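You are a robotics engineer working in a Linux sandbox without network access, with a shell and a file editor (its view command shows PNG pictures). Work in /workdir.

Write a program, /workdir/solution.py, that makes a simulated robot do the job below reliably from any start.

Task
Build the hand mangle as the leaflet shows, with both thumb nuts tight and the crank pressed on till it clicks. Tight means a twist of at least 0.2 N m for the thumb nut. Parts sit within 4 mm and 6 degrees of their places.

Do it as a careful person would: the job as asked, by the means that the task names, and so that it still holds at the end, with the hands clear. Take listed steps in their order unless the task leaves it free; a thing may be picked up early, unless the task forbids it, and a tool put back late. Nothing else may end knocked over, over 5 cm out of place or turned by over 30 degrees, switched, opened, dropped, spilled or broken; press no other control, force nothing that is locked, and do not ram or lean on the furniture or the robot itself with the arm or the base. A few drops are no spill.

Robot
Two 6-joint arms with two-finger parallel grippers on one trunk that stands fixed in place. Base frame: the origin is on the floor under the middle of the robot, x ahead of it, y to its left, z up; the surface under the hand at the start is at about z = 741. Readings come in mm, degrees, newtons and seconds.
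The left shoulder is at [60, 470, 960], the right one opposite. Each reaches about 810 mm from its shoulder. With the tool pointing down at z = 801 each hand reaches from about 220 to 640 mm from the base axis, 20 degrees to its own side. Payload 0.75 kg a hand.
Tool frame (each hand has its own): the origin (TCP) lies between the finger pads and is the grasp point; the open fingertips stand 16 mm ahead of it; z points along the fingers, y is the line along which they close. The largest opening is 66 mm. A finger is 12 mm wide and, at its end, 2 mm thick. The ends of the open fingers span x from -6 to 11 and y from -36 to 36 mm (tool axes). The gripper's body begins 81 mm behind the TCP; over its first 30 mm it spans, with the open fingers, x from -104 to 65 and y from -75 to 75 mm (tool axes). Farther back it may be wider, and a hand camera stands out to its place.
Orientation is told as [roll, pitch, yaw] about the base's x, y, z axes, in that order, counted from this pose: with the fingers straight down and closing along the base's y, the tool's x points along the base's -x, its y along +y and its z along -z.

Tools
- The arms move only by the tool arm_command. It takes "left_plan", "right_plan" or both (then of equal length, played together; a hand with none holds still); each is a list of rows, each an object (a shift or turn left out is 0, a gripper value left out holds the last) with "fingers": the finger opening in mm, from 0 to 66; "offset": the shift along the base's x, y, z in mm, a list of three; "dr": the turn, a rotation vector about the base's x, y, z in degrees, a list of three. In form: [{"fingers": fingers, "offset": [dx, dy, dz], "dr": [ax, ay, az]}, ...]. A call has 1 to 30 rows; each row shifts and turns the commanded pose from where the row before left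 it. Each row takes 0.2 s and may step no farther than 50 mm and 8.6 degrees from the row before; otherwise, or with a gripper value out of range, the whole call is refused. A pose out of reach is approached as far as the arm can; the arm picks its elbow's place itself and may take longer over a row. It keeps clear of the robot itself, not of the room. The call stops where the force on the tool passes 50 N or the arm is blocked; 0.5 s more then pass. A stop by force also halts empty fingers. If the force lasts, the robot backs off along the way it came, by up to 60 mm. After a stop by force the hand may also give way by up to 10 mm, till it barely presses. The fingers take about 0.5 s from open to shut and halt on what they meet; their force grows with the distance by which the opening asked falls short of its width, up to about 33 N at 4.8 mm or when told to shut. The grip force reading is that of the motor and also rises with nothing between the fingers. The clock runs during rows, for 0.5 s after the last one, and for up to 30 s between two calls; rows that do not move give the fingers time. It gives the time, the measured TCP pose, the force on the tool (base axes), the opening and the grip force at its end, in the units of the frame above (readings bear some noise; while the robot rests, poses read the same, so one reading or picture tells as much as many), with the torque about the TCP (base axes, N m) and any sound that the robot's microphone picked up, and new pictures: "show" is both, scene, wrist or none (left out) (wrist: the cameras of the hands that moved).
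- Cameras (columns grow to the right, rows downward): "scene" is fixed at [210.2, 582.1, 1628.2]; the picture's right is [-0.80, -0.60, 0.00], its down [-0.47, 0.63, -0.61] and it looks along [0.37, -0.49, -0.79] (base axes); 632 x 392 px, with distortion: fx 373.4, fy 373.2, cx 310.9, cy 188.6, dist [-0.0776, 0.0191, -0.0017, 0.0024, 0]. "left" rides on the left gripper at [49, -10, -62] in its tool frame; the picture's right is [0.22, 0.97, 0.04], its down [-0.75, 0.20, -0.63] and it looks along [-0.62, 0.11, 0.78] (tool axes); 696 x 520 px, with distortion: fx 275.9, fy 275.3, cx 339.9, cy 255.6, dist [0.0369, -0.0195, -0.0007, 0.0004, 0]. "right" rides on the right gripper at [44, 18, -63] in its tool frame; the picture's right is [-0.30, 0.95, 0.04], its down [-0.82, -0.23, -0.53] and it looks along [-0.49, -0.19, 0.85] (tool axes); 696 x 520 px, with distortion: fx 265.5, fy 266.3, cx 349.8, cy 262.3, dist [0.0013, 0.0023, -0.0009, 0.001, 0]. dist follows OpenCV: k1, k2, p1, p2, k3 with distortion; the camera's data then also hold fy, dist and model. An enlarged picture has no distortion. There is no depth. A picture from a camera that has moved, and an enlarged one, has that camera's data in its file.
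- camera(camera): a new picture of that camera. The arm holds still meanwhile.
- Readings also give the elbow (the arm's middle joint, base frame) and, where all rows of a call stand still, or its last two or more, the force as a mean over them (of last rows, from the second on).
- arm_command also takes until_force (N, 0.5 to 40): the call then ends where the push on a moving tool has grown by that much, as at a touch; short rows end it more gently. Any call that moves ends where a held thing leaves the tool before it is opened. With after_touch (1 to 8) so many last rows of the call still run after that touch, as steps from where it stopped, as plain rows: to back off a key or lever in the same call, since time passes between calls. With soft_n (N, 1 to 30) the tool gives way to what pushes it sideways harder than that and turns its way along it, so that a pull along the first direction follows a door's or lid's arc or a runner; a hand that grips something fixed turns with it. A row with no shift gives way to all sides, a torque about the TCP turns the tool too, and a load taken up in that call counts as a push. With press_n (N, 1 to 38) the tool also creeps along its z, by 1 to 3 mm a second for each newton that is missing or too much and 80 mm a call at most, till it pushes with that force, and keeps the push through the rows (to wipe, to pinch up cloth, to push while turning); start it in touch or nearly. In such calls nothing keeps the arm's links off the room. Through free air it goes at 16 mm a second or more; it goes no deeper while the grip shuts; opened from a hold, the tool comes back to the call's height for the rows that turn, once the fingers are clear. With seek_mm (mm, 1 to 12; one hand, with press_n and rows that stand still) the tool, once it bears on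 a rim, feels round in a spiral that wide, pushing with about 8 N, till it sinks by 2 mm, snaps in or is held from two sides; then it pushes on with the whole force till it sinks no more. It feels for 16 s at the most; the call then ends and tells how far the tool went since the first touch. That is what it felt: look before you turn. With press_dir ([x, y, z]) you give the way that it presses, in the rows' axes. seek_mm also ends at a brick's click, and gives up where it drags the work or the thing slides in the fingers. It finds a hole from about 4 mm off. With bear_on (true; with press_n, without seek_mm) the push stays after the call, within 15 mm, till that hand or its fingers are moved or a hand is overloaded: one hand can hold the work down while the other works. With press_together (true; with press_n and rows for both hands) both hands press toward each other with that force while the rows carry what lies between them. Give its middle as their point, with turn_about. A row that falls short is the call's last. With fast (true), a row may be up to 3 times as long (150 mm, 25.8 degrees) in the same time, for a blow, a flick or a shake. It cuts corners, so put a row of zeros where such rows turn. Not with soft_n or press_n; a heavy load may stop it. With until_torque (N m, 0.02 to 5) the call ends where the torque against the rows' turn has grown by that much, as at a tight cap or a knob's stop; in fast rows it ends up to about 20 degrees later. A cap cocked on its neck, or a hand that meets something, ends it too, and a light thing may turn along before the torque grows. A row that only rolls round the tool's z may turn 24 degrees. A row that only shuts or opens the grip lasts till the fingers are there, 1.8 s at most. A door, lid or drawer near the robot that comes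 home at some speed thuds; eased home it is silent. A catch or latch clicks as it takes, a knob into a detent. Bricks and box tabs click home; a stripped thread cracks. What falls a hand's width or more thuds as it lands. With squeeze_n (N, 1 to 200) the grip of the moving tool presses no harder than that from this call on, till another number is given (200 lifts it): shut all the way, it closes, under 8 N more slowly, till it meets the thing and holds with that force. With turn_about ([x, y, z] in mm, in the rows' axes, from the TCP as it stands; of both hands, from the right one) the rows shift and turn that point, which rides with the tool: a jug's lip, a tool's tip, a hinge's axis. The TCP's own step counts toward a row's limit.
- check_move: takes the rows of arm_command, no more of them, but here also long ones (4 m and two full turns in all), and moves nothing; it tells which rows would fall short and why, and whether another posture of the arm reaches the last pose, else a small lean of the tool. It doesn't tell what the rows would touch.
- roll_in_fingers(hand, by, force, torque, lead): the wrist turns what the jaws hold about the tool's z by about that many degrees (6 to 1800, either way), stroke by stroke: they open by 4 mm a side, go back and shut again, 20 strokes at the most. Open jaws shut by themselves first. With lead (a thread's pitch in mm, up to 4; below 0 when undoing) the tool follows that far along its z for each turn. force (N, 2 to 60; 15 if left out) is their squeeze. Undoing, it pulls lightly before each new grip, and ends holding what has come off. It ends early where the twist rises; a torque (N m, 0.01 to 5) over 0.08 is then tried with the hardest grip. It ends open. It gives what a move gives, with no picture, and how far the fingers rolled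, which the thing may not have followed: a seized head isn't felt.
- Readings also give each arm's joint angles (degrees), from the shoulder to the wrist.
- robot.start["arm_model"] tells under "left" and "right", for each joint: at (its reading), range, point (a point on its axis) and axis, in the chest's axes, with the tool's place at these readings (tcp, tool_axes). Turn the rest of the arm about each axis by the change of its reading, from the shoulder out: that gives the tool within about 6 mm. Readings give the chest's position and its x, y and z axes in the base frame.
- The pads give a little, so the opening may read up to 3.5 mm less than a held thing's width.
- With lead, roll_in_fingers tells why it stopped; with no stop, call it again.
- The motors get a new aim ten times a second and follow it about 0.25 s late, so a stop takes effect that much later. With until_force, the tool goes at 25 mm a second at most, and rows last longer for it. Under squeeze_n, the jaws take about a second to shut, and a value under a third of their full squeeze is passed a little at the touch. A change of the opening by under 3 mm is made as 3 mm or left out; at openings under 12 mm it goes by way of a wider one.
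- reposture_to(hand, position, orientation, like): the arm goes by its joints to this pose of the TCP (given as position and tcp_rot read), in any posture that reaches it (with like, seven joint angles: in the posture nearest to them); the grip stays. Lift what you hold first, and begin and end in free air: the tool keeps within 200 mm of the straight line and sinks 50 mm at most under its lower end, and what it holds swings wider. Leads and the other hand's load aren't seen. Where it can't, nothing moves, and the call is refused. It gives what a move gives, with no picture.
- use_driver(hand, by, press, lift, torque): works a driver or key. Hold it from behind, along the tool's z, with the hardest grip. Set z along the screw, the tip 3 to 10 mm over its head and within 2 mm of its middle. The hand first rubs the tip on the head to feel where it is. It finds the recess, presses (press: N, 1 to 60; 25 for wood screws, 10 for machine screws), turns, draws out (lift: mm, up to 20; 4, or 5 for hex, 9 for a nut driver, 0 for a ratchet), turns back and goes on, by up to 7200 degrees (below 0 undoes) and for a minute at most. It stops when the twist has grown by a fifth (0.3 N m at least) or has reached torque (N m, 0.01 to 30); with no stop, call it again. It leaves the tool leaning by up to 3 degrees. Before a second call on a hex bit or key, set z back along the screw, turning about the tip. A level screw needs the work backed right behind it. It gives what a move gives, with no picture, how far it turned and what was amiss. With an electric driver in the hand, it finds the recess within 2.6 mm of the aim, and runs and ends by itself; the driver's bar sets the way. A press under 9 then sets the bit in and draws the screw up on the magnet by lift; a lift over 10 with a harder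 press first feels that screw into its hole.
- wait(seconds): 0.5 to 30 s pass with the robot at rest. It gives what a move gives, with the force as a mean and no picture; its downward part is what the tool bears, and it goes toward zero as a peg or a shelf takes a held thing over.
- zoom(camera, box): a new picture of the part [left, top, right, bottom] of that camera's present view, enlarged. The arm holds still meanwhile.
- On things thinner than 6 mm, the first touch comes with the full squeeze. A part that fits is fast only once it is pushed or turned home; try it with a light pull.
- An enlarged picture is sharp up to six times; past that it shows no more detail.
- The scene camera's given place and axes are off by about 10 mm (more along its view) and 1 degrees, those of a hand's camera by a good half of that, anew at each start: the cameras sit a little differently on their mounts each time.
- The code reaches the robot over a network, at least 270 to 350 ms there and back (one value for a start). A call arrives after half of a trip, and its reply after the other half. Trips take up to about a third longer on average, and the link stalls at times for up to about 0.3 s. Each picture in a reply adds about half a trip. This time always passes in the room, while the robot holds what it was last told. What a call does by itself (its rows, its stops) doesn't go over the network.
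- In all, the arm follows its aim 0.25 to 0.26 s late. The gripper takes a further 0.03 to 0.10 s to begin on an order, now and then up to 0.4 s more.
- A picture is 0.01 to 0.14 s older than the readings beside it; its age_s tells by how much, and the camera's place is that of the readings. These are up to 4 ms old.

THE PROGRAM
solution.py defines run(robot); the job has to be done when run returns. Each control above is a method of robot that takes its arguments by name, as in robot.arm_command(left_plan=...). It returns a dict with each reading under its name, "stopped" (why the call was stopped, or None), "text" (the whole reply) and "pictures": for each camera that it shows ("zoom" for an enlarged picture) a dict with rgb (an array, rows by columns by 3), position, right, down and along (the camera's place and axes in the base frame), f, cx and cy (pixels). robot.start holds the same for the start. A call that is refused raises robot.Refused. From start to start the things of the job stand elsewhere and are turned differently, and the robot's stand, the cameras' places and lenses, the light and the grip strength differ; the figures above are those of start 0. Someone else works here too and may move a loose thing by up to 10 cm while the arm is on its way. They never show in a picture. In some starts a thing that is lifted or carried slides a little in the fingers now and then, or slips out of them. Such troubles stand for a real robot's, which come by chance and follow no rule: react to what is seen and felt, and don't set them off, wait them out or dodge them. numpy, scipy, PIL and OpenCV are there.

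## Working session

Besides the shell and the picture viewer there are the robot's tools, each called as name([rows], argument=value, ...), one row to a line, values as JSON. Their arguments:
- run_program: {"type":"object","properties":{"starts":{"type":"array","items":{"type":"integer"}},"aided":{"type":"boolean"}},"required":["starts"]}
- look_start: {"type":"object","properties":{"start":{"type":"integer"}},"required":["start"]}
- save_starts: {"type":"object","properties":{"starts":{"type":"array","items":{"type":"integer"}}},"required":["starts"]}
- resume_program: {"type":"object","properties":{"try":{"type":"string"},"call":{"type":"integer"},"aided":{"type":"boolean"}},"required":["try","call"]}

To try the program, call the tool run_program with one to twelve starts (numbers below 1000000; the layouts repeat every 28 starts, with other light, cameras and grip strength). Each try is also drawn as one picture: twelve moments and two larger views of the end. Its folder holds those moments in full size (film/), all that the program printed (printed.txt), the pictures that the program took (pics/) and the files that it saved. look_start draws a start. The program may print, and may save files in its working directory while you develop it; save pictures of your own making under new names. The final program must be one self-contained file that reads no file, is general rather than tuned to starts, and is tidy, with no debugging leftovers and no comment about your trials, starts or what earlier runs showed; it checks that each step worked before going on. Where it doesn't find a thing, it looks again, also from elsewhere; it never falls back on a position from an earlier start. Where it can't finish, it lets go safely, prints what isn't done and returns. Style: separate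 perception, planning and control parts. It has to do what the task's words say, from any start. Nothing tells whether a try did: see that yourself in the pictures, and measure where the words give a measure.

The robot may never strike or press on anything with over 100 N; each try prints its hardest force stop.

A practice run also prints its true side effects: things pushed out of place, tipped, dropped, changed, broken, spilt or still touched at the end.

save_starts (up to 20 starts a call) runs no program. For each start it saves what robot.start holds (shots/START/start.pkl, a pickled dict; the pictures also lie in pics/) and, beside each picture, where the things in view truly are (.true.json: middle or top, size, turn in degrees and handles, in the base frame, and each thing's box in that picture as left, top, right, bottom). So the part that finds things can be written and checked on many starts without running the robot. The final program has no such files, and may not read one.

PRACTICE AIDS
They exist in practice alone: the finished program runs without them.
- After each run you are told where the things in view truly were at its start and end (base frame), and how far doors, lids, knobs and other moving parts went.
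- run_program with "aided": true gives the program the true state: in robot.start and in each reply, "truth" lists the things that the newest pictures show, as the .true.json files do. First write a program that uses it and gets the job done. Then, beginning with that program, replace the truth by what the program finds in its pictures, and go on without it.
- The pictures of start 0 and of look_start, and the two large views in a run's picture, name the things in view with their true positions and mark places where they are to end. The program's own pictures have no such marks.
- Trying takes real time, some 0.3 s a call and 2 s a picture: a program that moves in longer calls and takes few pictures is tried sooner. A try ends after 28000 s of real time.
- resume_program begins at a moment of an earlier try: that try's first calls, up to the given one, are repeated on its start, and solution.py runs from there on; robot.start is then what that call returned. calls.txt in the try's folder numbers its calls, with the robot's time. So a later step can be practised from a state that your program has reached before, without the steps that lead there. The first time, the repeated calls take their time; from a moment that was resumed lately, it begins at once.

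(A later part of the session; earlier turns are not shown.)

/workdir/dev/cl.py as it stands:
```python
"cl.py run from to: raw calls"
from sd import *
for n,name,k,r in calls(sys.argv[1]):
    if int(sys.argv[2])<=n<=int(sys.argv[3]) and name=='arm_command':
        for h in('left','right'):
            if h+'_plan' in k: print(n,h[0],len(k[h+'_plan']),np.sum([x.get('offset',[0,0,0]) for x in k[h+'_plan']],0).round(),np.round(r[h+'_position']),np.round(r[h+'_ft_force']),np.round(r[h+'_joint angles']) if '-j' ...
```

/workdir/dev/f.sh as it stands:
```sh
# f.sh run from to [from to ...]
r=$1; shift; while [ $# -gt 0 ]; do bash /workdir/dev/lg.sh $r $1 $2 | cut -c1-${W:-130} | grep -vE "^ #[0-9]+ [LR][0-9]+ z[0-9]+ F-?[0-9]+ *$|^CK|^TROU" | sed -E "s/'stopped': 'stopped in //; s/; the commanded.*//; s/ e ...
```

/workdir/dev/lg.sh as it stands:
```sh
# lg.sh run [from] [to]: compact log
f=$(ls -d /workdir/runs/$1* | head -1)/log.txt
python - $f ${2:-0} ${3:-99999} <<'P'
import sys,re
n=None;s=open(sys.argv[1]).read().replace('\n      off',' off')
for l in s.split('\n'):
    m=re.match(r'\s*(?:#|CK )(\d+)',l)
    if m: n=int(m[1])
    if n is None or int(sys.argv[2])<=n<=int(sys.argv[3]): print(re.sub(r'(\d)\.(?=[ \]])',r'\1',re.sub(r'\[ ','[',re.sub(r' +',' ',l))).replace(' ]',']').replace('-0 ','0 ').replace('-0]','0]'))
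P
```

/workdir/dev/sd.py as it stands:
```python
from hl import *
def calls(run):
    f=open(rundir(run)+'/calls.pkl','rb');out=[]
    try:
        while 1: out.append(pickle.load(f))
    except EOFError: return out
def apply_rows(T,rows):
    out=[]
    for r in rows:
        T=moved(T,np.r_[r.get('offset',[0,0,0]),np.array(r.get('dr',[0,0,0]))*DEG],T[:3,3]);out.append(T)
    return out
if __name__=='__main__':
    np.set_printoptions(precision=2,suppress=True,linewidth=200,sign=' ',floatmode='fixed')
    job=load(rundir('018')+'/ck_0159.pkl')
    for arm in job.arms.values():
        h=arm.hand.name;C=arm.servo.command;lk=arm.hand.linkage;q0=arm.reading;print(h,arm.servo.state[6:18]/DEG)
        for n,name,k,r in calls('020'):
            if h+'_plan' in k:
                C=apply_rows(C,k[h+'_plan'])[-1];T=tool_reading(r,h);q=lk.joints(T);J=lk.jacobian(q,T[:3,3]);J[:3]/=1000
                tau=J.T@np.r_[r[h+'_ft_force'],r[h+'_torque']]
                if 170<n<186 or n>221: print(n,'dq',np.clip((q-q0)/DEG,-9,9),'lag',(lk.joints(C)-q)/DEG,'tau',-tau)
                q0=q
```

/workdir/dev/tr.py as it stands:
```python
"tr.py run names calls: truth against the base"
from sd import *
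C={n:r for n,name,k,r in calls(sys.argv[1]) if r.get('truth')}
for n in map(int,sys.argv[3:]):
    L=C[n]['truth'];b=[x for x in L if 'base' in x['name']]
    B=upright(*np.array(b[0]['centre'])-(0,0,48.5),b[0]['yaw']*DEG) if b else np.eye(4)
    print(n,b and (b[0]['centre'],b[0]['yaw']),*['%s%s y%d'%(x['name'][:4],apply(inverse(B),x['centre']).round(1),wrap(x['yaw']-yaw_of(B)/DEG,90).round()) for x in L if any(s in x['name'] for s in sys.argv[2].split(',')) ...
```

```bash
cd /workdir; cat src/f2_plan.py
```

```text
# =============================================================================
# Planning: carrying parts, by way of the table where one grip won't do
# =============================================================================

class FloorMap:
    """For each cell of the table, the height of the floor and how far it runs on level and free."""

    CELL = 3.0
    LOW, SIZE = np.array([150, -750]), (500, 230)

    def __init__(self, scene, bodies):
        self.height = np.zeros(self.SIZE, np.float32)
        for solid in (scene.the(kind).solids[0] for kind in FLOORS):
            self._paint(solid, solid.box[1][2])
        for solid in bodies:
            self._paint(solid, 0)
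        self.free = sum(self.CELL * cv2.distanceTransform(np.uint8(self.height == height), cv2.DIST_L2, 5)
                        for height in np.unique(self.height)[1:])

    def _paint(self, solid, height):
        cells = np.rint((solid.vertices[:, :2] - self.LOW) / self.CELL).astype(np.int32)
        cv2.fillConvexPoly(self.height, cv2.convexHull(cells), float(height))

    def cells(self, points):
        cells = np.clip(np.rint((points[..., :2] - self.LOW) / self.CELL).astype(int), 0, np.array(self.SIZE[::-1]) - 1)
        return cells[..., 1], cells[..., 0]


def footprint(points):
    """Points that cover the shadow of a set of points."""
    hull = points[ConvexHull(points[:, :2]).vertices] * (1, 1, 0)
    rim = np.concatenate([np.linspace(a, b, int(norm(b - a) / 12) + 1, endpoint=False) for a, b in zip(hull, np.roll(hull, 1, 0))])
    return np.concatenate([hull.mean(0) + share * (rim - hull.mean(0)) for share in (1, 0.6, 0.2)])


def free_stops(scene, thing, bodies):
    """Poses in which a part can be put down: for each turn of it, the roomiest one in each patch of the table."""
    kind = thing.kind
    chocks = [scene.the(LEFT_BOARD).solids[0]] if kind.shape.radius < 60 else []
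    floor = FloorMap(scene, [*bodies, *chocks])
    patches = np.array(list(itertools.product(range(230, 680, 56), range(-616, 616, 56), [0])))
    places = patches[:, None] + np.array(list(itertools.product(range(0, 56, 14), range(0, 56, 14), [0])))
    stops = []
    for number, down in enumerate(kind.downs[1:] if kind is POST else kind.downs[:1 if thing.tilt < 0.7 else None]):
        for yaw in np.arange(0, kind.span(down) - 0.01, (15 if kind.shape.radius > 60 else 30) * DEG):
            rest = turn(Z, yaw) @ kind.rest(down)
            free = floor.free[floor.cells(places[:, :, None] + footprint(apply(rest, kind.shape.vertices)))].min(2)
            for patch, gaps in zip(places, free):
                if gaps.max() >= 12:
                    place = patch[gaps.argmax()]
                    toll = 5 + 2 * shortfall(gaps.max(), 30, 12) + 3 * bool(number)
                    stops.append(Stop(shift(*place[:2], floor.height[floor.cells(place)]) @ rest, 12 * Z, toll))
    return stops


def meeting_stops(scene, kind):
    """Poses in which a part can be handed over."""
    turns = [turn(X, pitch * DEG) @ turn(Z, yaw) for pitch in range(-45, 46, 15) for yaw in (0, np.pi) if kind.waist]
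    return [Stop(shift(*(330, 0, scene.level + 260) - apply(T, kind.waist)) @ T, Z, 7, giver=hand) for T in turns for hand in scene.hands.values()]


@dataclass
class Carry:
    """One pick and put: grip is the tool's pose on the part, goal the part's pose as it is left."""
    hand: Hand
    pinch: Pinch
    grip: np.ndarray
    source: Stop
    stop: Stop
    goal: np.ndarray

    def tool(self, T):
        """The tool's pose for taking the part where it has this pose."""
        return T @ inverse(self.source.pose) @ self.source.tools(self.grip[None])[0]


def origins(thing):
    """The ways to take a part from where it lies: squarely, with little play, or askew."""
    way = thing.lift * Z
    skews = [skew for skew in itertools.product((0, -20, 20, -38, 38), (0, -12, 12, -22, 22)) if any(skew)]
    return [Stop(thing.pose, way), Stop(thing.pose, way, 2, play=7),
            *(Stop(thing.pose, way, 5 + (yaw / 20) ** 2 + (tilt / 12) ** 2, None, 18 + 0.4 * abs(yaw), (yaw * DEG, tilt * DEG))
              for yaw, tilt in skews)]


class Access:
    """The cheapest way to take a part in some room: its cost, and the balls that the hand sweeps."""

    def __init__(self, scene, thing, room):
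        grips, self.cost, self.balls = Grips(scene, thing), np.inf, np.zeros((1, 4))
        for stop in origins(thing):
            costs = grips.costs(stop, room) + stop.toll if stop.toll < self.cost else self.cost
            if np.min(costs) < self.cost:
                hand, family, symmetry = np.unravel_index(costs.argmin(), (2, *grips.poses.shape[:2]))
                tool, balls = stop.tools(grips.poses[family])[symmetry], grips.hands[hand].gripper.balls(stop.opening(grips.pinches[family]))
                self.balls = np.concatenate([np.c_[apply(tool, balls[:, :3] - back * Z), balls[:, 3]] for back in (0, STANDOFF / 2, STANDOFF)])
                self.cost = costs.min()

    def barred_by(self, solids):
        return Room.gaps(self.balls[None, :, :3], self.balls[:, 3], solids)[0] < 8


def plan_carries(scene, thing, goals, future=(), goal_room=None, direct=False):
    """The cheapest carries that bring a part to one of the goals.

    The search is a shortest path over stops; a stop's clearance is only worked out once a path leads through it.
    Given solids that will be there in future, the part is first put down clear of them.
    """
    grips, room, later = Grips(scene, thing), Room(scene, thing), Room(scene, thing, extra=future)
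    starts = origins(thing)[:1 if thing.holder else None]
    stops, first, last = [*starts, *goals], len(starts), len(starts) + len(goals)
    exact = {0: grips.present()} if thing.holder else {}
    detour = bool(future) or bool(not direct and thing.holder and thing.holder.skew > 7 * DEG)
    costs = []

    def cheapest(most):
        table, tolls = np.array(costs), np.array([stop.toll for stop in stops])
        gives = np.repeat([[stop.giver is hand for hand in grips.hands] for stop in stops], len(grips.pinches), 1)
        taking, leaving = np.where(gives, np.inf, table), np.where(gives[:, ::-1], np.inf, table)
        reached = np.where(np.arange(len(stops)) < first, tolls, np.inf)
        paths, best = [[] for _ in stops], (np.inf, [])
        for length in range(most):
            sources = (reached[:, None] + taking).argmin(0)
            totals = reached[sources] + taking[sources, np.arange(table.shape[1])] + leaving
            reached = np.where(gives.any(1) & bool(future and not length), np.inf, totals.min(1) + tolls)
            paths = [paths[sources[way]] + [(sources[way], way, end)] for end, way in enumerate(totals.argmin(1))]
            end = first + reached[first:last].argmin()
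            if length >= detour and reached[end] < best[0]:
                best = (reached[end], paths[end])
            reached[:last] = np.inf
        return best

    def search(most):
        costs.extend(exact[n].min(1) if n in exact else grips.costs(stops[n]).min(1) + 0.4 for n in range(len(costs), len(stops)))
        while True:
            cost, path = cheapest(most)
            unchecked = {n for source, _, end in path for n in (source, end)} - set(exact)
            if not unchecked:
                return cost, path
            for n in unchecked:
                exact[n] = grips.costs(stops[n], room if n < first else (goal_room or room) if n < last else later)
                costs[n] = exact[n].min(1)

    cost, path = search(1)
    if not direct and cost > np.min(costs[:first]) + np.min(costs[first:]) + 6:
        stops += free_stops(scene, thing, later.bodies) + meeting_stops(scene, thing.kind)
        if thing.kind is LONG_ROLLER and not thing.holder:
            stops.append(Stop(turn(Z, np.pi, thing.pose[:3, 3]) @ thing.pose, 15 * Z, 4))
        cost, path = search(4)
    carries = []
    for source, way, end in path:
        hand, family = divmod(way, len(grips.pinches))
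        taken, left = (grips.poses[family, exact[n][way].argmin()] for n in (source, end))
        carries.append(Carry(grips.hands[hand], grips.pinches[family], taken, stops[source], stops[end], stops[end].pose @ left @ inverse(taken)))
    return carries


def plan_aside(scene, thing):
    """The best carry of a held part to anywhere on the table, or to just above it if the fingers stand out too far.

    If need be, a part that has swung in the fingers comes down aslant, so that the table turns it back.
    """
    stops, swing = free_stops(scene, thing, Room(scene, thing).bodies), thing.holder.grip @ thing.local
    for rise, share in ((0, 0), (8, 0), (4, 0.3), (6, 0.6), (16, 0), (8, 1)):
        slant = blend(np.eye(4), swing, share)
        dip = norm(apply(slant - np.eye(4), thing.kind.shape.vertices), axis=1).max()
        goals = [replace(stop, pose=shift(z=rise) @ stop.pose @ slant, way=stop.way + dip * Z) for stop in stops]
        for carry in plan_carries(scene, thing, goals, direct=True):
            return carry
    raise Trouble(f'there is no room to put the {thing.kind.name} down')


def plan_drag(scene, thing):
    """The nearer hand, its tool's pose against a part with the shut fingertips on top, and a shift that brings that into better reach."""
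    hand = min(scene.hands.values(), key=lambda hand: norm(hand.linkage.shoulder - thing.middle))
    room, out = Room(scene, thing), (thing.middle - hand.linkage.shoulder) * (1, 1, 0)
    floor, shadow, pull = FloorMap(scene, room.bodies), footprint(thing.skin), unit(out) * np.sign(450 - norm(out))
    plumb = thing.middle - 6 * pull + np.arange(40, -20, -0.5)[:, None] * Z
    spots = plumb[np.min([solid.distance(plumb) for solid in thing.solids], 0) < 0]
    if thing.kind in (POST, *ROLLERS) or not len(spots):
        return None, None, None
    tools = np.array([leaning(*spots[0], np.arctan2(out[1], out[0]) / DEG, *angles) @ shift(-PAD_MIDDLE, 0, -FINGERTIP)
                      for angles in itertools.product(range(-24, 61, 6), range(0, 360, 30))])
    costs = shortfall(Linkage.slack(hand.posture(tools)), 1.5, 0.6) + lean_of(tools[:, :3, 2]) + lean_of(tools[:, :3, :3] @ unit(-hand.gripper.lens))
    for length, angle in itertools.product((80, 55, 30), (0, 25, -25, 50, -50)):
        way = length * apply(turn(Z, angle * DEG), pull)
        heights = floor.height[floor.cells(shadow + np.linspace(0, way, 9)[:, None])]
        gaps = np.min([room.clearance(hand, shift(*share * way) @ tools, hand.gripper.balls(13)) for share in (0, 0.5, 1)], (0, 1))
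        totals = costs + shortfall(gaps, 15, 2)
        if ((heights <= heights[0]) & (heights > 0))[:, heights[0] > 0].all() and np.isfinite(totals.min()):
            return hand, inverse(thing.pose) @ tools[totals.argmin()], way
    return None, None, None


def seat_stops(base, seat):
    return [Stop(base @ seat.place @ entry, base[:3, :3] @ (seat.way - entry[:3, 3]), norm(rotation_vector(entry)) / 2, seat, 5)
            for entry in seat.entries]


def plan_base_shift(scene):
    """Where to slide the base so that the arms reach its top and what lies behind it, and the loose parts that lie in its way."""
    base = scene.the(BASE)
    loose = [thing for thing in scene.things if thing.loose]
    room = Room(scene, *(thing for thing in scene.things if thing.kind not in FIXTURES))
    floor, points = FloorMap(scene, room.bodies), footprint(BASE.shape.vertices)
    least = min(floor.free[floor.cells(apply(base.pose, points))].min(), 9)
    into_table = inverse(scene.the(TABLE).pose)
    walled_in = [Access(scene, thing, room) for thing in loose if Access(scene, thing, Room(scene, *loose)).cost > 10]

    def strain(T):
        left, right = (apply(inverse(T), hand.linkage.shoulder) for hand in scene.hands.values())
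        excess = [(norm(left - (-POST_X, POST_Y, 430)) - 595) / 20, (norm(right - (POST_X, POST_Y, 430)) - 595) / 25,
                  (norm(left[:2] - (0, AXLE_Y)) - 560) / 18, (120 - apply(into_table @ T, (0, -65, 0))[1]) / 25]
        return (np.maximum(excess, 0) ** 2).sum()

    def hindrance(T):
        return 8 * sum(access.barred_by(BASE.shape.placed(T)) for access in walled_in)

    options = []
    for x, y, yaw in itertools.product(range(-200, 41, 10), range(-80, 161, 10), np.arange(-24, 25, 4) * DEG):
        T = moved(base.pose, np.array([x, y, 0, 0, 0, yaw]), base.pose[:3, 3])
        if floor.free[floor.cells(apply(T, points))].min() >= least:
            options.append((strain(T) + 2 + np.hypot(x, y) / 100 + abs(yaw) * 3, T))
    best = (strain(base.pose) + hindrance(base.pose), base.pose, [])
    for cost, T in sorted(options, key=lambda option: option[0]):
        if cost > best[0]:
            break
        way = np.concatenate([apply(blend(base.pose, T, share), points) for share in (0.25, 0.5, 0.75)])
        if floor.free[floor.cells(way)].min() >= least - FloorMap.CELL:
            lane = base_lane(base.pose, T)
            blocking = [thing for thing in loose if lane.distance(apply(thing.pose, thing.kind.shape.skin)).min() < 0]
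            best = min(best, (cost + hindrance(T) + 0.6 * len(blocking), T, blocking), key=lambda option: option[0])
    return best[1:]


def base_lane(*poses):
    """The space that the base needs to slide between these poses."""
    return Solid(np.concatenate([apply(T, corners((-156, -78, -20), (156, 72, 60))) for T in poses]))


def plan_base_grips(scene, goal):
    """For each hand, a carry that holds the base by the pedestal on its side."""
    base = scene.the(BASE)
    grips, room = Grips(scene, base), Room(scene, base)
    source, stop = Stop(base.pose, Z), Stop(goal, Z)
    sides = np.sign([pinch.point[0] for pinch in grips.pinches])
    carries = []
    for number, (hand, side) in enumerate(zip(grips.hands, (-1, 1))):
        costs = (grips.costs(source, room) + grips.costs(stop, Room(scene, base))).reshape(2, -1)[number]
        family = np.where(sides == side, costs, np.inf).argmin()
        if sides[family] != side or np.isinf(costs[family]):
            raise Trouble(f"the {hand.name} hand can't take hold of the base")
        carries.append(Carry(hand, grips.pinches[family], grips.poses[family, 0], source, stop, goal))
        room.bodies += [solid.placed(carries[-1].tool(base.pose)) for solid in hand.gripper.solids(WIDEST)]
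    return carries


def plan_brace(scene, hand):
    """The pose, against the base, in which the shut fingertips of a hand bear on a front corner of its plate."""
    corner = shift(-POST_X * np.sign(hand.linkage.shoulder[1]), -40, 12)
    holds = np.array([corner @ leaning(0, 0, 0, *angles) @ shift(-PAD_MIDDLE, 0, -FINGERTIP)
                      for angles in itertools.product(range(0, 360, 20), (15, 25, 35, 45), range(0, 360, 30))])
    path = [scene.the(BASE).pose @ holds @ shift(z=-back) for back in (0, 25, STANDOFF)]
    costs = shortfall(Linkage.slack(hand.posture(np.array(path))).min(0), 2, 0.7) + (lean_of(holds[:, :3, 2]) / (30 * DEG)) ** 2
    room = Room(scene, scene.the(BASE), extra=scene.the(BASE).solids[1:] + scene.other(hand).solids)
    good = np.isfinite(costs)
    if good.any():
        costs[good] += 4 * shortfall(np.min([room.clearance(hand, tools[good], hand.gripper.balls(13))[0] for tools in path], 0), 18, 6)
    if np.isinf(costs.min()):
        raise Trouble(f"the {hand.name} hand can't hold the base down")
    return holds[costs.argmin()]


def plan_stroke(scene, nut):
    """The hand that turns a nut best, and its tool's poses through a clockwise stroke, against the nut's middle."""
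    room, best = Room(scene, nut), (0, None, None)
    for hand, lean in itertools.product(scene.hands.values(), range(-40, 41, 4)):
        grip = shift(z=3) @ leaning(0, 0, 0, 0, lean) @ shift(z=6 - FINGERTIP)
        grips = np.array([turn(Z, -angle * DEG) @ grip for angle in range(0, 600, 8)])
        tools = shift(*nut.middle) @ grips
        postures = hand.posture(tools)
        good = (Linkage.slack(postures) > 0.8) & (np.abs(np.gradient(postures, axis=0)).max(1) < 20 * DEG)
        if good.any():
            good[good] = room.clearance(hand, tools[good], hand.gripper.balls(45))[0] > 4
        for first, end in np.flatnonzero(np.diff(np.r_[0, good, 0])).reshape(-1, 2):
            spare = max(end - first - 28, 0) // 2
            stroke = grips[first + spare:end - spare]
            best = max(best, (len(stroke) / (15 + abs(lean)), hand, stroke), key=lambda option: option[0])
    if not best[0]:
        raise Trouble('no hand can turn the thumb nut')
    return best[1:]


def swing_of(crank):
    """The angle of the fitted crank against hanging down."""
    return np.arctan2(-crank.local[1, 2], crank.local[2, 2])


def plan_swing(scene, crank):
    """A carry that turns the fitted crank as far toward hanging down as one grip allows, and the angle by which it does."""
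    grips, room = Grips(scene, crank), Room(scene, crank)
    angles = np.linspace(0, -swing_of(crank), int(abs(swing_of(crank)) / (15 * DEG)) + 2)
    stops = [Stop(crank.pose @ turn(X, angle), crank.pose[:3, 0], seat=crank.seat) for angle in angles]
    costs = np.cumsum([grips.costs(stop, room)[:, 0] for stop in stops], 0)
    last = np.isfinite(costs.min(1)).sum() - 1
    if last < 1:
        raise Trouble('no hand can turn the crank')
    own = 3 * np.nan_to_num(grips.own.ravel(), posinf=0)
    hand, family = divmod((costs[last] / (last + 1) - own).argmin(), len(grips.pinches))
    return Carry(grips.hands[hand], grips.pinches[family], grips.poses[family, 0], stops[0], stops[last], stops[last].pose), angles[last]
```

```bash
cd /workdir/dev; python cl.py 055_start34 934 944 -j | cut -c1-330; python tr.py 055_start34 post,nut,bar,washer 932 939 941 943 945 | cut -c1-400; ls ../runs/055_start34 | grep look_09[3-7]
```

```text
934 r 3 [-3.  1. -4.] [457. -93. 957.] [13. 12.  2.] [  44.   42.    0.   44.   -1.   93. -115.] 
935 r 1 [0 0 0] [456. -93. 957.] [-3. -3. -1.] [  44.   42.    0.   44.   -1.   93. -115.] 
936 r 28 [ 0. -0. -1.] [450. -88. 958.] [-7. -8. -1.] [44. 42.  0. 45. -0. 93. 50.] 
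937 r 1 [  2.   3. -14.] [451. -87. 956.] [-12. -12.   7.] [44. 43.  0. 44. -0. 93. 52.] 
938 r 1 [0. 1. 0.] [451. -87. 956.] [ -9. -10.   7.] [45. 43.  0. 44. -0. 93. 53.] 
939 r 1 [0 0 0] [452. -84. 951.] [1. 1. 4.] [44. 43.  0. 44. -0. 92. 56.] 
940 r 14 [-176. -416.  138.] [ 438. -119. 1000.] [-7. -6. -3.] [42. 32.  0. 55.  1. 91. 47.] 
941 r 12 [-161. -377.   85.] [ 286. -496. 1089.] [ 5. -0.  2.] [ -5. -24.   0. 108.  -2.  96.  -3.] 
942 r 1 [0 0 0] [ 285. -496. 1089.] [ 6. -0.  3.] [ -5. -24.   0. 109.  -2.  97.  -3.] 
943 r 12 [  8.   7. -23.] [ 287. -488. 1068.] [ 0. -0.  4.] [ -1. -22.   0. 111.  -5.  95. -89.] 
932 ([433.0, 32.0, 789.0], -96.0) top [  3.5  33.6 180.5] y0 squa[-115.    32.2  110.5] y0 thic[-114.    32.3  190.5] y-2 squa[119.   34.6 110.5] y0
939 ([433.0, 32.0, 789.0], -96.0) top [  0.5  33.2 180.5] y0 squa[-116.1   33.   110.5] y0 thic[-116.1   33.   189.5] y-3 squa[117.   34.4 110.5] y1
941 ([433.0, 0.0, 789.0], -102.0) top [ -3.3  30.  180.5] y-1 squa[-119.    30.9  110.5] y1 thic[-120.    30.7  190.5] y-2 squa[113.8  27.3 142.5] y0
943 ([433.0, 0.0, 789.0], -102.0) top [ -3.3  30.  180.5] y-1 squa[-119.    30.9  110.5] y1 thic[-120.    30.7  190.5] y-2 squa[113.8  27.3 142.5] y0
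945 ([433.0, 0.0, 789.0], -102.0) top [ -3.3  30.  180.5] y-1 squa[-119.    30.9  110.5] y1 thic[-120.    30.7  190.5] y-2 squa[113.8  27.3 142.5] y0
look_0932.pkl
look_0979.pkl
```

```bash
cd /workdir; cat src/e2_hand.py; cat dev/cl.py; cat dev/sd.py
```

```text
# =============================================================================
# Perception: the scene as the robot knows it
# =============================================================================

def tool_reading(reply, name):
    return pose(reply[name + '_position'], Rotation.from_euler('xyz', reply[name + '_tcp_rot'], degrees=True).as_matrix() @ DOWNWARD)


def camera_reading(data):
    return pose(data['position'], Rotation.from_matrix(np.transpose([data['right'], data['down'], data['along']])).as_matrix())


class Hand:
    """Where a hand and its camera truly are, given the readings of its arm."""

    OFFSETS = np.array([1.0, 0.5, 0.5, 2.7, 2.0, 2.3]) * DEG
    WOBBLE = errors(0.8, 0.15)

    def __init__(self, name, start, estimate):
        self.name, self.estimate = name, estimate
        self.linkage = Linkage(np.add(start['arm_model'][name]['point'][1], start['chest position']))
        reading = tool_reading(start, name)
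        self.mount = inverse(reading) @ camera_reading(start['pictures'][name])
        stand = estimate.add(Frame(None, shift(*self.linkage.shoulder)), errors(3, (0.45, 0.45, 0)))
        self.joints = estimate.add(Joints(stand, self.linkage, self.linkage.joints(reading)), self.OFFSETS)
        self.tool = estimate.add(Frame(self.joints, np.eye(4)), self.WOBBLE)
        self.camera = estimate.add(Frame(self.tool, self.mount), errors((4, 4, 7), 0.45))
        self.gripper = Gripper(self.mount)
        self.opening = start[name + '_gripper_width']
        self.held = self.grip = self.pinch = None
        self.wedged = False
        self.paint = np.zeros(3)

    def follow(self, reading):
        """Takes in a new reading of the posture."""
        keep = np.exp(-norm(reading - self.joints.reading) / (40 * DEG))
        self.estimate.fade(self.tool, keep, self.WOBBLE)
        self.tool.local = blend(np.eye(4), self.tool.local, keep)
        self.joints.reading = reading

    def posture(self, tool):
        """The reading at which the tool truly has this pose."""
        return self.linkage.joints(inverse(self.joints.footing) @ tool @ inverse(self.tool.local)) - self.joints.offsets

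    def tool_at(self, reading):
        return self.joints.footing @ self.linkage.tool(reading + self.joints.offsets) @ self.tool.local

    @property
    def skew(self):
        """The angle between the pads and the faces that they hold."""
        return angle_between((self.held.local @ self.grip)[:3, 1], Y)

    @property
    def emptied(self):
        return bool(self.held) and self.opening < 0.4 * self.pinch.width

    def bulk(self):
        """Balls that cover the hand and what it holds, in the tool's frame."""
        load = apply(self.held.local, self.held.kind.shape.surface) if self.held else np.zeros((0, 3))
        return np.r_[self.gripper.balls(self.opening), np.pad(load, ((0, 0), (0, 1)))]

    @property
    def solids(self):
        return [solid.placed(self.tool.pose) for solid in self.gripper.solids(self.opening)]

    def screens(self):
        """The fingers in the camera's frame."""
        return [finger.placed(inverse(self.camera.local)) for finger in self.gripper.fingers(self.opening, 1.0)]

    def align_camera(self, pictures):
        """Finds how the camera sits from the fingers, which alone stay sharp in the mean of several pictures."""
        mean = dict(pictures[0], rgb=np.mean([data['rgb'] for data in pictures], 0, np.float32).astype(np.uint8))
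        tool = self.tool.pose
        fit = fit_pose([Picture(mean, self.camera.pose)], self.gripper.outline(self.opening), tool, tool[:3, 3],
                       self.estimate.freedom(self.tool, self.camera, tool[:3, 3]))
        if fit.match < 0.6:
            raise Trouble(f"the {self.name} camera doesn't show its fingers")
        self.estimate.absorb(self.tool, self.camera, fit, errors(0.15, 0.25))
        self.gripper = Gripper(self.camera.local)


class Shot(Picture):
    """A picture from a hand's camera."""

    def __init__(self, hand, data):
        self.hand = hand
        self.reading = hand.linkage.joints(camera_reading(data) @ inverse(hand.mount))
        super().__init__(data, None, hand.screens())
        self.fits = {}
        self.renew()

    def renew(self):
        self.camera = self.hand.tool_at(self.reading) @ self.hand.camera.local

    @contextmanager
    def moment(self):
        """Puts the estimate of the hand back for a while to the posture in which the picture was taken."""
        now = self.hand.joints.reading
        self.hand.follow(self.reading)
        self.renew()
        yield
        self.renew()
        self.hand.follow(now)

    def sight(self, shape, T):
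        """How well it would show a placed shape."""
        points = apply(T, corners(shape.vertices.min(0), shape.vertices.max(0)))
        return self.shows(points).mean() * self.focal[0] / norm(self.eye - points.mean(0))


class Thing(Frame):
    """A thing in the scene; it comes clear when it is raised by its lift.

    It is fast once screwed or clicked on, and missed when a picture or a grip has failed to find it in its place.
    """

    def __init__(self, kind, parent, T):
        super().__init__(parent, inverse(parent.pose) @ T)
        self.kind = kind
        self.seat = self.holder = None
        self.fast = self.missed = False
        self.failed_grips = []
        self.lift = 30 if kind is POST else 15

    @property
    def loose(self):
        return self.kind not in FLAT and self.seat is None

    @property
    def middle(self):
        return apply(self.pose, self.kind.shape.middle)

    @property
    def tilt(self):
        """Its angle against the way in which it usually lies."""
        return min(angle_between((self.pose @ S)[:3, :3] @ self.kind.downs[0], -Z) for S in self.kind.symmetries)

    @property
    def misfit(self):
        """How far it sits from its seat's place, as a share of what is allowed; a nut may still stand high, the pan less than others."""
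        place = self.kind.alike(self.seat.place, self.local)
        twist = twist_between(place, self.local, place[:3, 3])
        axle = place[:3, :3] @ self.kind.axle
        twist[2] += {NUT: -1, PAN: 1.3}.get(self.kind, 0) * np.clip(twist[2], 0, 8)
        return max(norm(twist[:3]) / 4, norm(twist[3:] - twist[3:] @ axle * axle) / max(6 * DEG, 3 / self.kind.shape.radius))

    @property
    def solids(self):
        return self.kind.shape.placed(self.pose)

    @property
    def skin(self):
        return apply(self.pose, self.kind.shape.skin)

    def correct(self, error):
        axle = self.kind.axle
        super().correct(np.r_[error[:3], error[3:] - error[3:] @ axle * axle])

    def guises(self):
        """Poses that it may have instead: swung round between the pads or on its axle, or like one that it was mistaken for."""
        if self.holder:
            return [self.parent.pose @ turn(Y, angle * DEG, (PAD_MIDDLE, 0, 10)) @ self.local for angle in range(-90, 91, 12)]
        if self.seat:
            return [self.pose @ turn(X, angle * DEG) for angle in range(12, 360, 12) if self.kind is CRANK]
        return [self.pose @ likeness for likeness in self.kind.likenesses]

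    def leeway(self):
        """Columns of twists by which it may move all at once: in the fingers, in its seat or on the table."""
        middle, sway = self.middle, min(8.0, 500 / self.kind.shape.radius)
        if self.holder:
            tool = self.holder.tool.pose
            basis = freedom(middle, (4, 2, 4), (sway / 2, 9, sway / 2), apply(tool, (PAD_MIDDLE, 0, 10)), tool)
        elif self.seat:
            basis = freedom(middle, 2.5, np.array([0.4, 0.4, 0.8]) * sway)
        else:
            basis = freedom(middle, (8, 8, 1.5 * self.loose), np.array([0.3 * self.loose, 0.3 * self.loose, 1]) * sway)
        axle = self.pose[:3, :3] @ self.kind.axle
        basis[3:] -= np.outer(axle, axle @ basis[3:])
        return basis
"cl.py run from to: raw calls"
from sd import *
for n,name,k,r in calls(sys.argv[1]):
    if int(sys.argv[2])<=n<=int(sys.argv[3]) and name=='arm_command':
        for h in('left','right'):
            if h+'_plan' in k: print(n,h[0],len(k[h+'_plan']),np.sum([x.get('offset',[0,0,0]) for x in k[h+'_plan']],0).round(),np.round(r[h+'_position']),np.round(r[h+'_ft_force']),np.round(r[h+'_joint angles']) if '-j' in sys.argv else '',r['text'][:300] if r['stopped'] and '-t' in sys.argv else '')
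from hl import *
def calls(run):
    f=open(rundir(run)+'/calls.pkl','rb');out=[]
    try:
        while 1: out.append(pickle.load(f))
    except EOFError: return out
def apply_rows(T,rows):
    out=[]
    for r in rows:
        T=moved(T,np.r_[r.get('offset',[0,0,0]),np.array(r.get('dr',[0,0,0]))*DEG],T[:3,3]);out.append(T)
    return out
if __name__=='__main__':
    np.set_printoptions(precision=2,suppress=True,linewidth=200,sign=' ',floatmode='fixed')
    job=load(rundir('018')+'/ck_0159.pkl')
    for arm in job.arms.values():
        h=arm.hand.name;C=arm.servo.command;lk=arm.hand.linkage;q0=arm.reading;print(h,arm.servo.state[6:18]/DEG)
        for n,name,k,r in calls('020'):
            if h+'_plan' in k:
                C=apply_rows(C,k[h+'_plan'])[-1];T=tool_reading(r,h);q=lk.joints(T);J=lk.jacobian(q,T[:3,3]);J[:3]/=1000
                tau=J.T@np.r_[r[h+'_ft_force'],r[h+'_torque']]
                if 170<n<186 or n>221: print(n,'dq',np.clip((q-q0)/DEG,-9,9),'lag',(lk.joints(C)-q)/DEG,'tau',-tau)
                q0=q
```

```bash
cd /workdir/dev; cat ../runs/055_start39/printed.txt | cut -c1-200; W=190 bash f.sh 055_start39 70 95; python cl.py 055_start39 80 95 -j | cut -c1-200
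```

```text
T 88 stopped in row 19 (left hand): the held thing left the tool; the commanded pose is now the make_room>slide_base>push_together
T 152 the left arm finds no free route make_room>slide_base>reach_for>travel>plan_route
T 152 the left arm finds no free route make_room>slide_base>reach_for>travel>plan_route
T 152 the left arm finds no free route make_room>slide_base>reach_for>travel>plan_route
T 152 the left arm finds no free route make_room>slide_base>reach_for>travel>plan_route
T 152 the left arm finds no free route make_room>slide_base>reach_for>travel>plan_route
T 176 the right camera doesn't show the drip pan in its place pick>reach_for>close_in>look
T 571 stopped in row 4 (left hand): the force on the tool passed its limit at 56 N (the readings put>bring_over>travel
T 1112 the crank isn't to be seen 
T 1204 the crank has moved in the fingers put>press_on>lower>watch
SystemError('enough') [('harness', 3403), ('script', 3413), ('build', 3236), ('attempt', 3227), ('print', 3377)] if Spy.one.troubles>=Spy.most: raise SystemError('enough')
["a crank isn't in its place", "a feed shelf isn't in its place"]
calls 1204 time 2551.8 cpu 333 MB 379
 #71 L1 z766 F-5 w62.1 
 #72 L6 z824 F-4 off 1.3,-1.3,-0.4
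 #73 shelf 82/292 d4.4,0.6 | long 63/271
SLIDE [589.8 -65.8 -107.3] [439.7 -25.8 -91.3]
 #74 L1 z824 F-4 w48.0 
 #76 base 82/527 d0.8,0.2 | pan 85/337 d3.2,1.3
 #77 L3 z801 F2 off -0.7,1.8,0.4
 #78 base 81/551 | pan 93/199 d0.8,0.5
 #79 L5 z780 F3 off -0.7,0.3,1.3
 #80 L1 z780 F3 w33.9 
 #81 R1 z1096 F1 w48.0 
 #83 base 72/594 d1.9,0.1 | post 82/39
 #84 R4 z813 F1 off 0.2,-0.1,-0.1
 #85 base 79/564 | beech 75/284 d0.8,1.2
 #86 R5 z784 F2 off 1.1,-0.3,-0.3
 #87 R1 z784 F4 w33.9 
 #88 L28 z788 F-1 {row 19 (left hand): the held thing left the tool
 #88 R28 z782 F-1 {row 19 (left hand): the held thing left the tool
 #89 L1 z788 F2 w14.1 
 #90 L6 z822 F-4 off 0.9,1.2,-8.7
 #91 R1 z781 F0 w48.0 
 #92 R6 z831 F-2 off -1.2,-1.0,-8.6 r0.9
 #95 R1 z1101 F-1 w65.9 

80 l 1 [0 0 0] [610.  57. 780.] [-6.  3.  3.] [  43.   62.    0.   54.  -43.   32. -129.] 
81 r 1 [0 0 0] [ 278. -497. 1096.] [ 3. -0.  1.] [ -7. -26.   0. 108.  -1.  98.  -9.] 
82 r 22 [ 280.  328. -234.] [ 553. -172.  858.] [-9. -7.  0.] [  36.   45.    0.   61.  -14.   65. -125.] 
84 r 4 [ 12.  -3. -44.] [ 564. -174.  813.] [-9. -6.  1.] [  35.   50.    0.   60.  -14.   61. -125.] 
86 r 5 [  7.  -2. -28.] [ 572. -176.  784.] [-10.  -7.   2.] [  34.   54.    0.   59.  -14.   58. -124.] 
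87 r 1 [0 0 0] [ 573. -176.  784.] [-9. -5.  4.] [  34.   54.    0.   58.  -15.   58. -124.] 
88 l 28 [-178.   36.   19.] [496.  81. 788.] [-1.  3. -1.] [ 53.  46.   0.  87. -73.  36. -81.] 
88 r 28 [-119.   41.    7.] [ 506. -161.  782.] [-2. -2. -1.] [  39.   44.    0.   79.  -16.   47. -124.] 
89 l 1 [0 0 0] [496.  81. 788.] [-1.  2.  2.] [ 53.  46.   0.  87. -73.  36. -81.] 
90 l 6 [-43.   7.  40.] [456.  87. 822.] [ 5. -7. -4.] [ 56.  38.   0.  95. -72.  38. -80.] 
91 r 1 [0 0 0] [ 506. -161.  781.] [-2. -2.  0.] [  39.   44.    0.   79.  -16.   47. -124.] 
92 r 6 [-19.   0.  56.] [ 488. -160.  831.] [10.  6. -2.] [  40.   37.    0.   81.  -15.   53. -124.] 
93 l 25 [-195.  423.  262.] [ 265.  507. 1100.] [4. 0. 2.] [ -6. -26.   0. 108.  -4. 102. -10.] 
94 r 23 [-214. -339.  254.] [ 281. -497. 1101.] [6. 0. 4.] [ -6. -26.   0. 107.  -1.  98.  -9.] 
95 r 1 [0 0 0] [ 281. -497. 1101.] [-2.  0. -1.] [ -6. -26.   0. 107.  -1.  98.  -9.] 
```

```bash
cd /workdir/dev; grep ^CK ../runs/055_start39/log.txt | tr '\n' ';' | cut -c1-1500; echo; ls ../runs/055_start39 | grep -v look | tr '\n' ' '; cat hl.py; sed -n 1,200p harness.py | cut -c1-220
```

```text
CK 0 survey;CK 56 make_room;CK 56 shelf;CK 92 survey;CK 151 make_room;CK 152 make_room;CK 152 make_room;CK 152 make_room;CK 152 make_room;CK 152 pan;CK 170 pan;CK 176 survey;CK 245 pan;CK 260 pan;CK 283 post;CK 314 post;CK 342 beech;CK 358 beech;CK 396 beech;CK 412 beech;CK 446 long;CK 473 red;CK 490 red;CK 523 red;CK 557 short;CK 572 survey;CK 603 short;CK 620 black;CK 637 black;CK 666 black;CK 695 spring;CK 724 spring;CK 751 bar;CK 769 bar;CK 797 washer;CK 823 washer;CK 848 nut;CK 875 nut;CK 903 tighten;CK 1046 tighten;CK 1112 survey;CK 1166 crank;CK 1204 end;

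calls.pkl calls.txt ck_0000.pkl ck_0056.pkl ck_0092.pkl ck_0151.pkl ck_0152.pkl ck_0170.pkl ck_0176.pkl ck_0245.pkl ck_0260.pkl ck_0283.pkl ck_0314.pkl ck_0342.pkl ck_0358.pkl ck_0396.pkl ck_0412.pkl ck_0446.pkl ck_0473.pkl ck_0490.pkl ck_0523.pkl ck_0557.pkl ck_0572.pkl ck_0603.pkl ck_0620.pkl ck_0637.pkl ck_0666.pkl ck_0695.pkl ck_0724.pkl ck_0751.pkl ck_0769.pkl ck_0797.pkl ck_0823.pkl ck_0848.pkl ck_0875.pkl ck_0903.pkl ck_1046.pkl ck_1112.pkl ck_1166.pkl ck_1204.pkl film film.png log.txt pics printed.txt solution.py survey_0036.pkl survey_0056.pkl survey_0130.pkl survey_0151.pkl survey_0211.pkl survey_0245.pkl survey_0593.pkl survey_0603.pkl survey_1148.pkl survey_1166.pkl from lib import *
import lib
exec(compile(open('/workdir/dev/harness.py').read(),'harness','exec'),lib.__dict__)
from lib import *
def rundir(r): return sorted(glob.glob('/workdir/runs/%s*'%r))[0]
# executed after src in the same namespace
import pickle,time,os,sys,traceback,resource
np.set_printoptions(precision=1,suppress=True,linewidth=200)
KINDS={k.name:k for k in STOCK+[BASE,TABLE]}
CLASSES={n:c for n,c in list(globals().items()) if isinstance(c,type) and n in 'Job Arm Servo Scene Hand Thing Frame Joints Estimate Linkage Gripper Solid Shape Seat Pinch Shot Picture Fit Carry Stop Track'.split()}
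class _P(pickle.Pickler):
    def persistent_id(s,o):
        if isinstance(o,Kind): return ('k',o.name)
        if isinstance(o,type) and CLASSES.get(o.__name__) is o: return ('c',o.__name__)
        if isinstance(o,(Spy,type({}.values()))): return ('r',0)
        if isinstance(o,np.ndarray) and o.dtype==np.uint8 and o.ndim==3: return ('j',cv2.imencode('.jpg',o,[cv2.IMWRITE_JPEG_QUALITY,96,cv2.IMWRITE_JPEG_SAMPLING_FACTOR,cv2.IMWRITE_JPEG_SAMPLING_FACTOR_444])[1].tobytes()
class _U(pickle.Unpickler):
    def persistent_load(s,p):
        return KINDS[p[1]] if p[0]=='k' else CLASSES[p[1]] if p[0]=='c' else Spy.one if p[0]=='r' else cv2.imdecode(np.frombuffer(p[1],np.uint8),1)
def save(o,f):
    with open(f,'wb') as h: _P(h).dump(o)
def load(f):
    o=_U(open(f,'rb')).load();S=o.scene if isinstance(o,Job) else o[0]
    for h in S.hands.values():
        h.__dict__.setdefault('wedged',False)
        if h.joints.parent is None:
            h.joints.parent=S.estimate.add(Frame(None,shift(*h.linkage.shoulder)),errors(3,(.45,.45,0)))
            for t in S.lying(): S.estimate.loosen({t:1},t.middle,freedom(t.middle,(0,0,5)));S.ground(t)
    for t in S.things: t.__dict__.setdefault('missed',False);t.__dict__.setdefault('failed_grips',[])
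    return o
def log(*a):
    if Spy.one: print(*a,file=Spy.one.file,flush=True)
    else: print(*a)
D6=np.r_[1,1,1,[1/DEG]*3]
def tw4(t): return '%.1f,%.1f,%.1f'%tuple(t[:3])+(' r%.1f'%(norm(t[3:])/DEG) if norm(t[3:])>.7*DEG else '')
class Spy:
    one=None;troubles=0;most=5
    def __init__(s,robot,n=0):
        s.robot,s.n,s.start,s.Refused,s.truth,s.t=robot,n,robot.start,robot.Refused,[],0;s.file=open('log.txt','w');Spy.one=s
    def __getattr__(s,name):
        def call(**k):
            s.n+=1;r=getattr(s.robot,name)(**k);s.t=r.get('time_s',s.t)
            with open('calls.pkl','ab') as f: pickle.dump((s.n,name,k,{a:b if a!='pictures' else {c:{x:y for x,y in d.items() if x!='rgb'} for c,d in b.items()} for a,b in r.items()}),f)
            if r.get('pictures'): s.truth=r.get('truth') or []
            if 'time_s' in r:
                for h in ('left','right'):
                    if h+'_plan' in k or k.get('hand')==h:
                        rows=k.get(h+'_plan',[]);o={a:b for a,b in k.items() if '_plan' not in a}
                        snd={a:b for a,b in r.items() if not a.startswith(('left','right','chest')) and a not in('text','time_s','truth','pictures','stops so far') and b and not a.startswith('stopped ')}
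                        log('  #%d %s%d'%(s.n,h[0].upper(),len(rows)),'z%.0f'%r[h+'_position'][2],'F%.0f'%r[h+'_ft_force'][2],'w%.1f'%r[h+'_gripper_width'] if any('fingers' in x for x in rows) else '',o or '',snd or '',r
            return r
        return call
def short(t): return t.kind.name.split()[0 if 'bear' in t.kind.name or 'roll' in t.kind.name else -1]
def truth_err(S,t):
    L=[x for x in (Spy.one.truth if Spy.one else []) if x['name'].endswith(t.kind.name) and 'centre' in x]
    if not L: return ''
    x=min(L,key=lambda x:norm(t.middle-x['centre']));e=t.middle-x['centre']
    return 'e(%.0f,%.0f,%.0f)'%tuple(e) if norm(e)<40 else 'e?'
def patch(cls,name):
    def deco(f):
        old=getattr(cls,name) if isinstance(cls,type) else globals()[name]
        new=lambda *a,**k:f(old,*a,**k)
        setattr(cls,name,new) if isinstance(cls,type) else globals().__setitem__(name,new)
    return deco
_fits=[];_notes=[]
@patch(None,'fit_pose')
def _(old,*a,**k):
    f=old(*a,**k);_fits.append(f);del _fits[:-3];return f
@patch(Scene,'refit')
def _(old,S,shot,t,*a,**k):
    del _fits[:];before=inverse(shot.hand.tool_at(shot.reading))@t.pose;v=old(S,shot,t,*a,**k)
    if v is not None:
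        tw=twist_between(before,inverse(shot.hand.tool_at(shot.reading))@t.pose,apply(before,t.kind.shape.middle))
        _notes.append((t,'%s%s %s/%d'%(short(t),'*' if t.holder else '','>'.join(dict.fromkeys('%d'%(100*f.match) for f in _fits)),_fits[0].count)+(' d%.1f,%.1f'%(norm(tw[:3]),norm(tw[3:])/DEG) if norm(tw*D6)>.8 else '')
    return v
@patch(Scene,'observe')
def _(old,S,shot,*wanted):
    n=Spy.one.n if Spy.one else 0
    if n: save((S,shot,wanted),'look_%04d.pkl'%n)
    del _notes[:];t=time.process_time();r=old(S,shot,*wanted)
    log('  #%d'%n,' | '.join(s+(' '+truth_err(S,th) if th in wanted[:1] else '') for th,s in _notes));return r
@patch(Arm,'push')
def _(old,arm,*tools,**k):
    old(arm,*tools,**k);log('      off',tw4(twist_between(tools[-1],arm.hand.tool.pose,tools[-1][:3,3])))
@patch(Arm,'run_up')
def _(old,arm,T,o):
    old(arm,T,o);log('      offR',tw4(twist_between(T,arm.hand.tool.pose,T[:3,3])))
@patch(Servo,'learn')
def _(old,sv,q):
    with open('calls.pkl','ab') as f: pickle.dump((Spy.one.n,'learn',dict(mass=sv.state[-1]),{}),f)
    old(sv,q)
@patch(Servo,'carry')
def _(old,sv,m):
    with open('calls.pkl','ab') as f: pickle.dump((Spy.one.n,'carry',dict(mass=m),{}),f)
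    old(sv,m)
@patch(Track,'miss')
def _(old,tr):
    m=old(tr);log('      miss %.1f h %.1f'%(m,tr.height()-tr.length),tw4(twist_between(tr.part(tr.height()),tr.thing.pose,tr.thing.pose[:3,3])));return m
for _n in ('pick','put'):
    @patch(None,_n)
    def _(old,arm,t,c,_n=_n):
        log(_n.upper(),short(t),arm.hand.name,'pinch',c.pinch.point,'skew',np.array(c.source.skew)/DEG,'lean %d/%d'%(lean_of((t.pose@c.grip)[:3,2])/DEG,lean_of((c.goal@c.grip)[:3,2])/DEG),'from',t.pose[:3,3],'to',c.goal[
        r=old(arm,t,c)
        if t.seat: log('   seated',twist_between(t.kind.alike(t.seat.place,t.local),t.local,t.local[:3,3])*D6)
        return r
def checkpoint(job,label):
    save(job,'ck_%04d.pkl'%Spy.one.n);log('CK',Spy.one.n,label)
@patch(Job,'carry')
def _(old,job,t,*a,**k):
    checkpoint(job,short(t));return old(job,t,*a,**k)
_print=print
def print(*a,**k):
    if a and str(a[0])=='Trouble:':
        e=sys.exc_info()[1];w='>'.join(f.name for f in traceback.extract_tb(e.__traceback__) if f.name[0] not in '<_' and f.name not in('attempt','send','command','follow','carry','fill'))
        log('TROUBLE',Spy.one.n,repr(e),w);_print('T',Spy.one.n,str(e)[:90],w);Spy.one.troubles+=1
        if Spy.one.troubles>=Spy.most: raise SystemError('enough')
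    else: _print(*a,**k)
for _n in('survey','tighten','hang','make_room'):
    @patch(Job,_n)
    def _(old,job,*a,_n=_n):
        checkpoint(job,_n);return old(job,*a)
for _n in('explore','find_anew'):
    @patch(Scene,_n)
    def _(old,S,shots,*a,_n=_n):
        if a and not a[0] and not S.missing(): return []
        if Spy.one: save((S,shots,*a),'survey_%04d.pkl'%Spy.one.n)
        was=list(S.things);r=old(S,shots,*a)
        log('SURVEY gone',[(short(t),t.middle) for t in was if t not in S.things],'new',[(short(t),t.middle,int(t.tilt/DEG)) for t in S.things if was and t not in was],'missing',[k.name for k in Counter(STOCK)-Counter(t.
@patch(None,'hand_over')
def _(old,a,b,t,g,k):
    log('HANDOVER',short(t),a.hand.name,g.pinch.point,k.pinch.point);old(a,b,t,g,k)
@patch(None,'swing')
def _(old,arm,cr,c,a):
    log('SWING',arm.hand.name,c.pinch.point,'%.0f by %.0f'%(swing_of(cr)/DEG,a/DEG));old(arm,cr,c,a)
@patch(None,'slide_base')
def _(old,arms,S,g):
    b=S.the(BASE);f=lambda T:np.r_[T[:2,3],yaw_of(T)/DEG];log('SLIDE',f(b.pose),f(g));old(arms,S,g);log('SLID',f(b.pose))
def harness(robot,script,ck=None):
    spy=Spy(robot,int(ck[-8:-4]) if ck else 0);job=load(ck) if ck else Job(spy)
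    for a,b in zip(sum(job.steps,[]),sum(leaflet_steps(),[])): a.__dict__.update(b.__dict__)
    for a in job.arms.values(): a.pair=job.arms.values()
    try: script(job)
    except Exception: e=sys.exc_info()[1];print(repr(e),[(f.name,f.lineno) for f in traceback.extract_tb(e.__traceback__) if f.name[0] not in '<_'],traceback.extract_tb(e.__traceback__)[-1].line)
    _print(list(job.undone())[:3]);checkpoint(job,'end');print('calls',spy.n,'time',spy.t,'cpu %d'%time.process_time(),'MB',resource.getrusage(0).ru_maxrss//1024)
@patch(Track,'arrived')
def _(old,tr,*a):
    r=old(tr,*a);A=inverse(tr.anchor.pose);T=A@tr.thing.pose
    log('      arrived',r,'h %.1f'%tr.height(),twist_between(A@tr.part(0),T,apply(T,tr.thing.kind.shape.middle))*D6);return r
```

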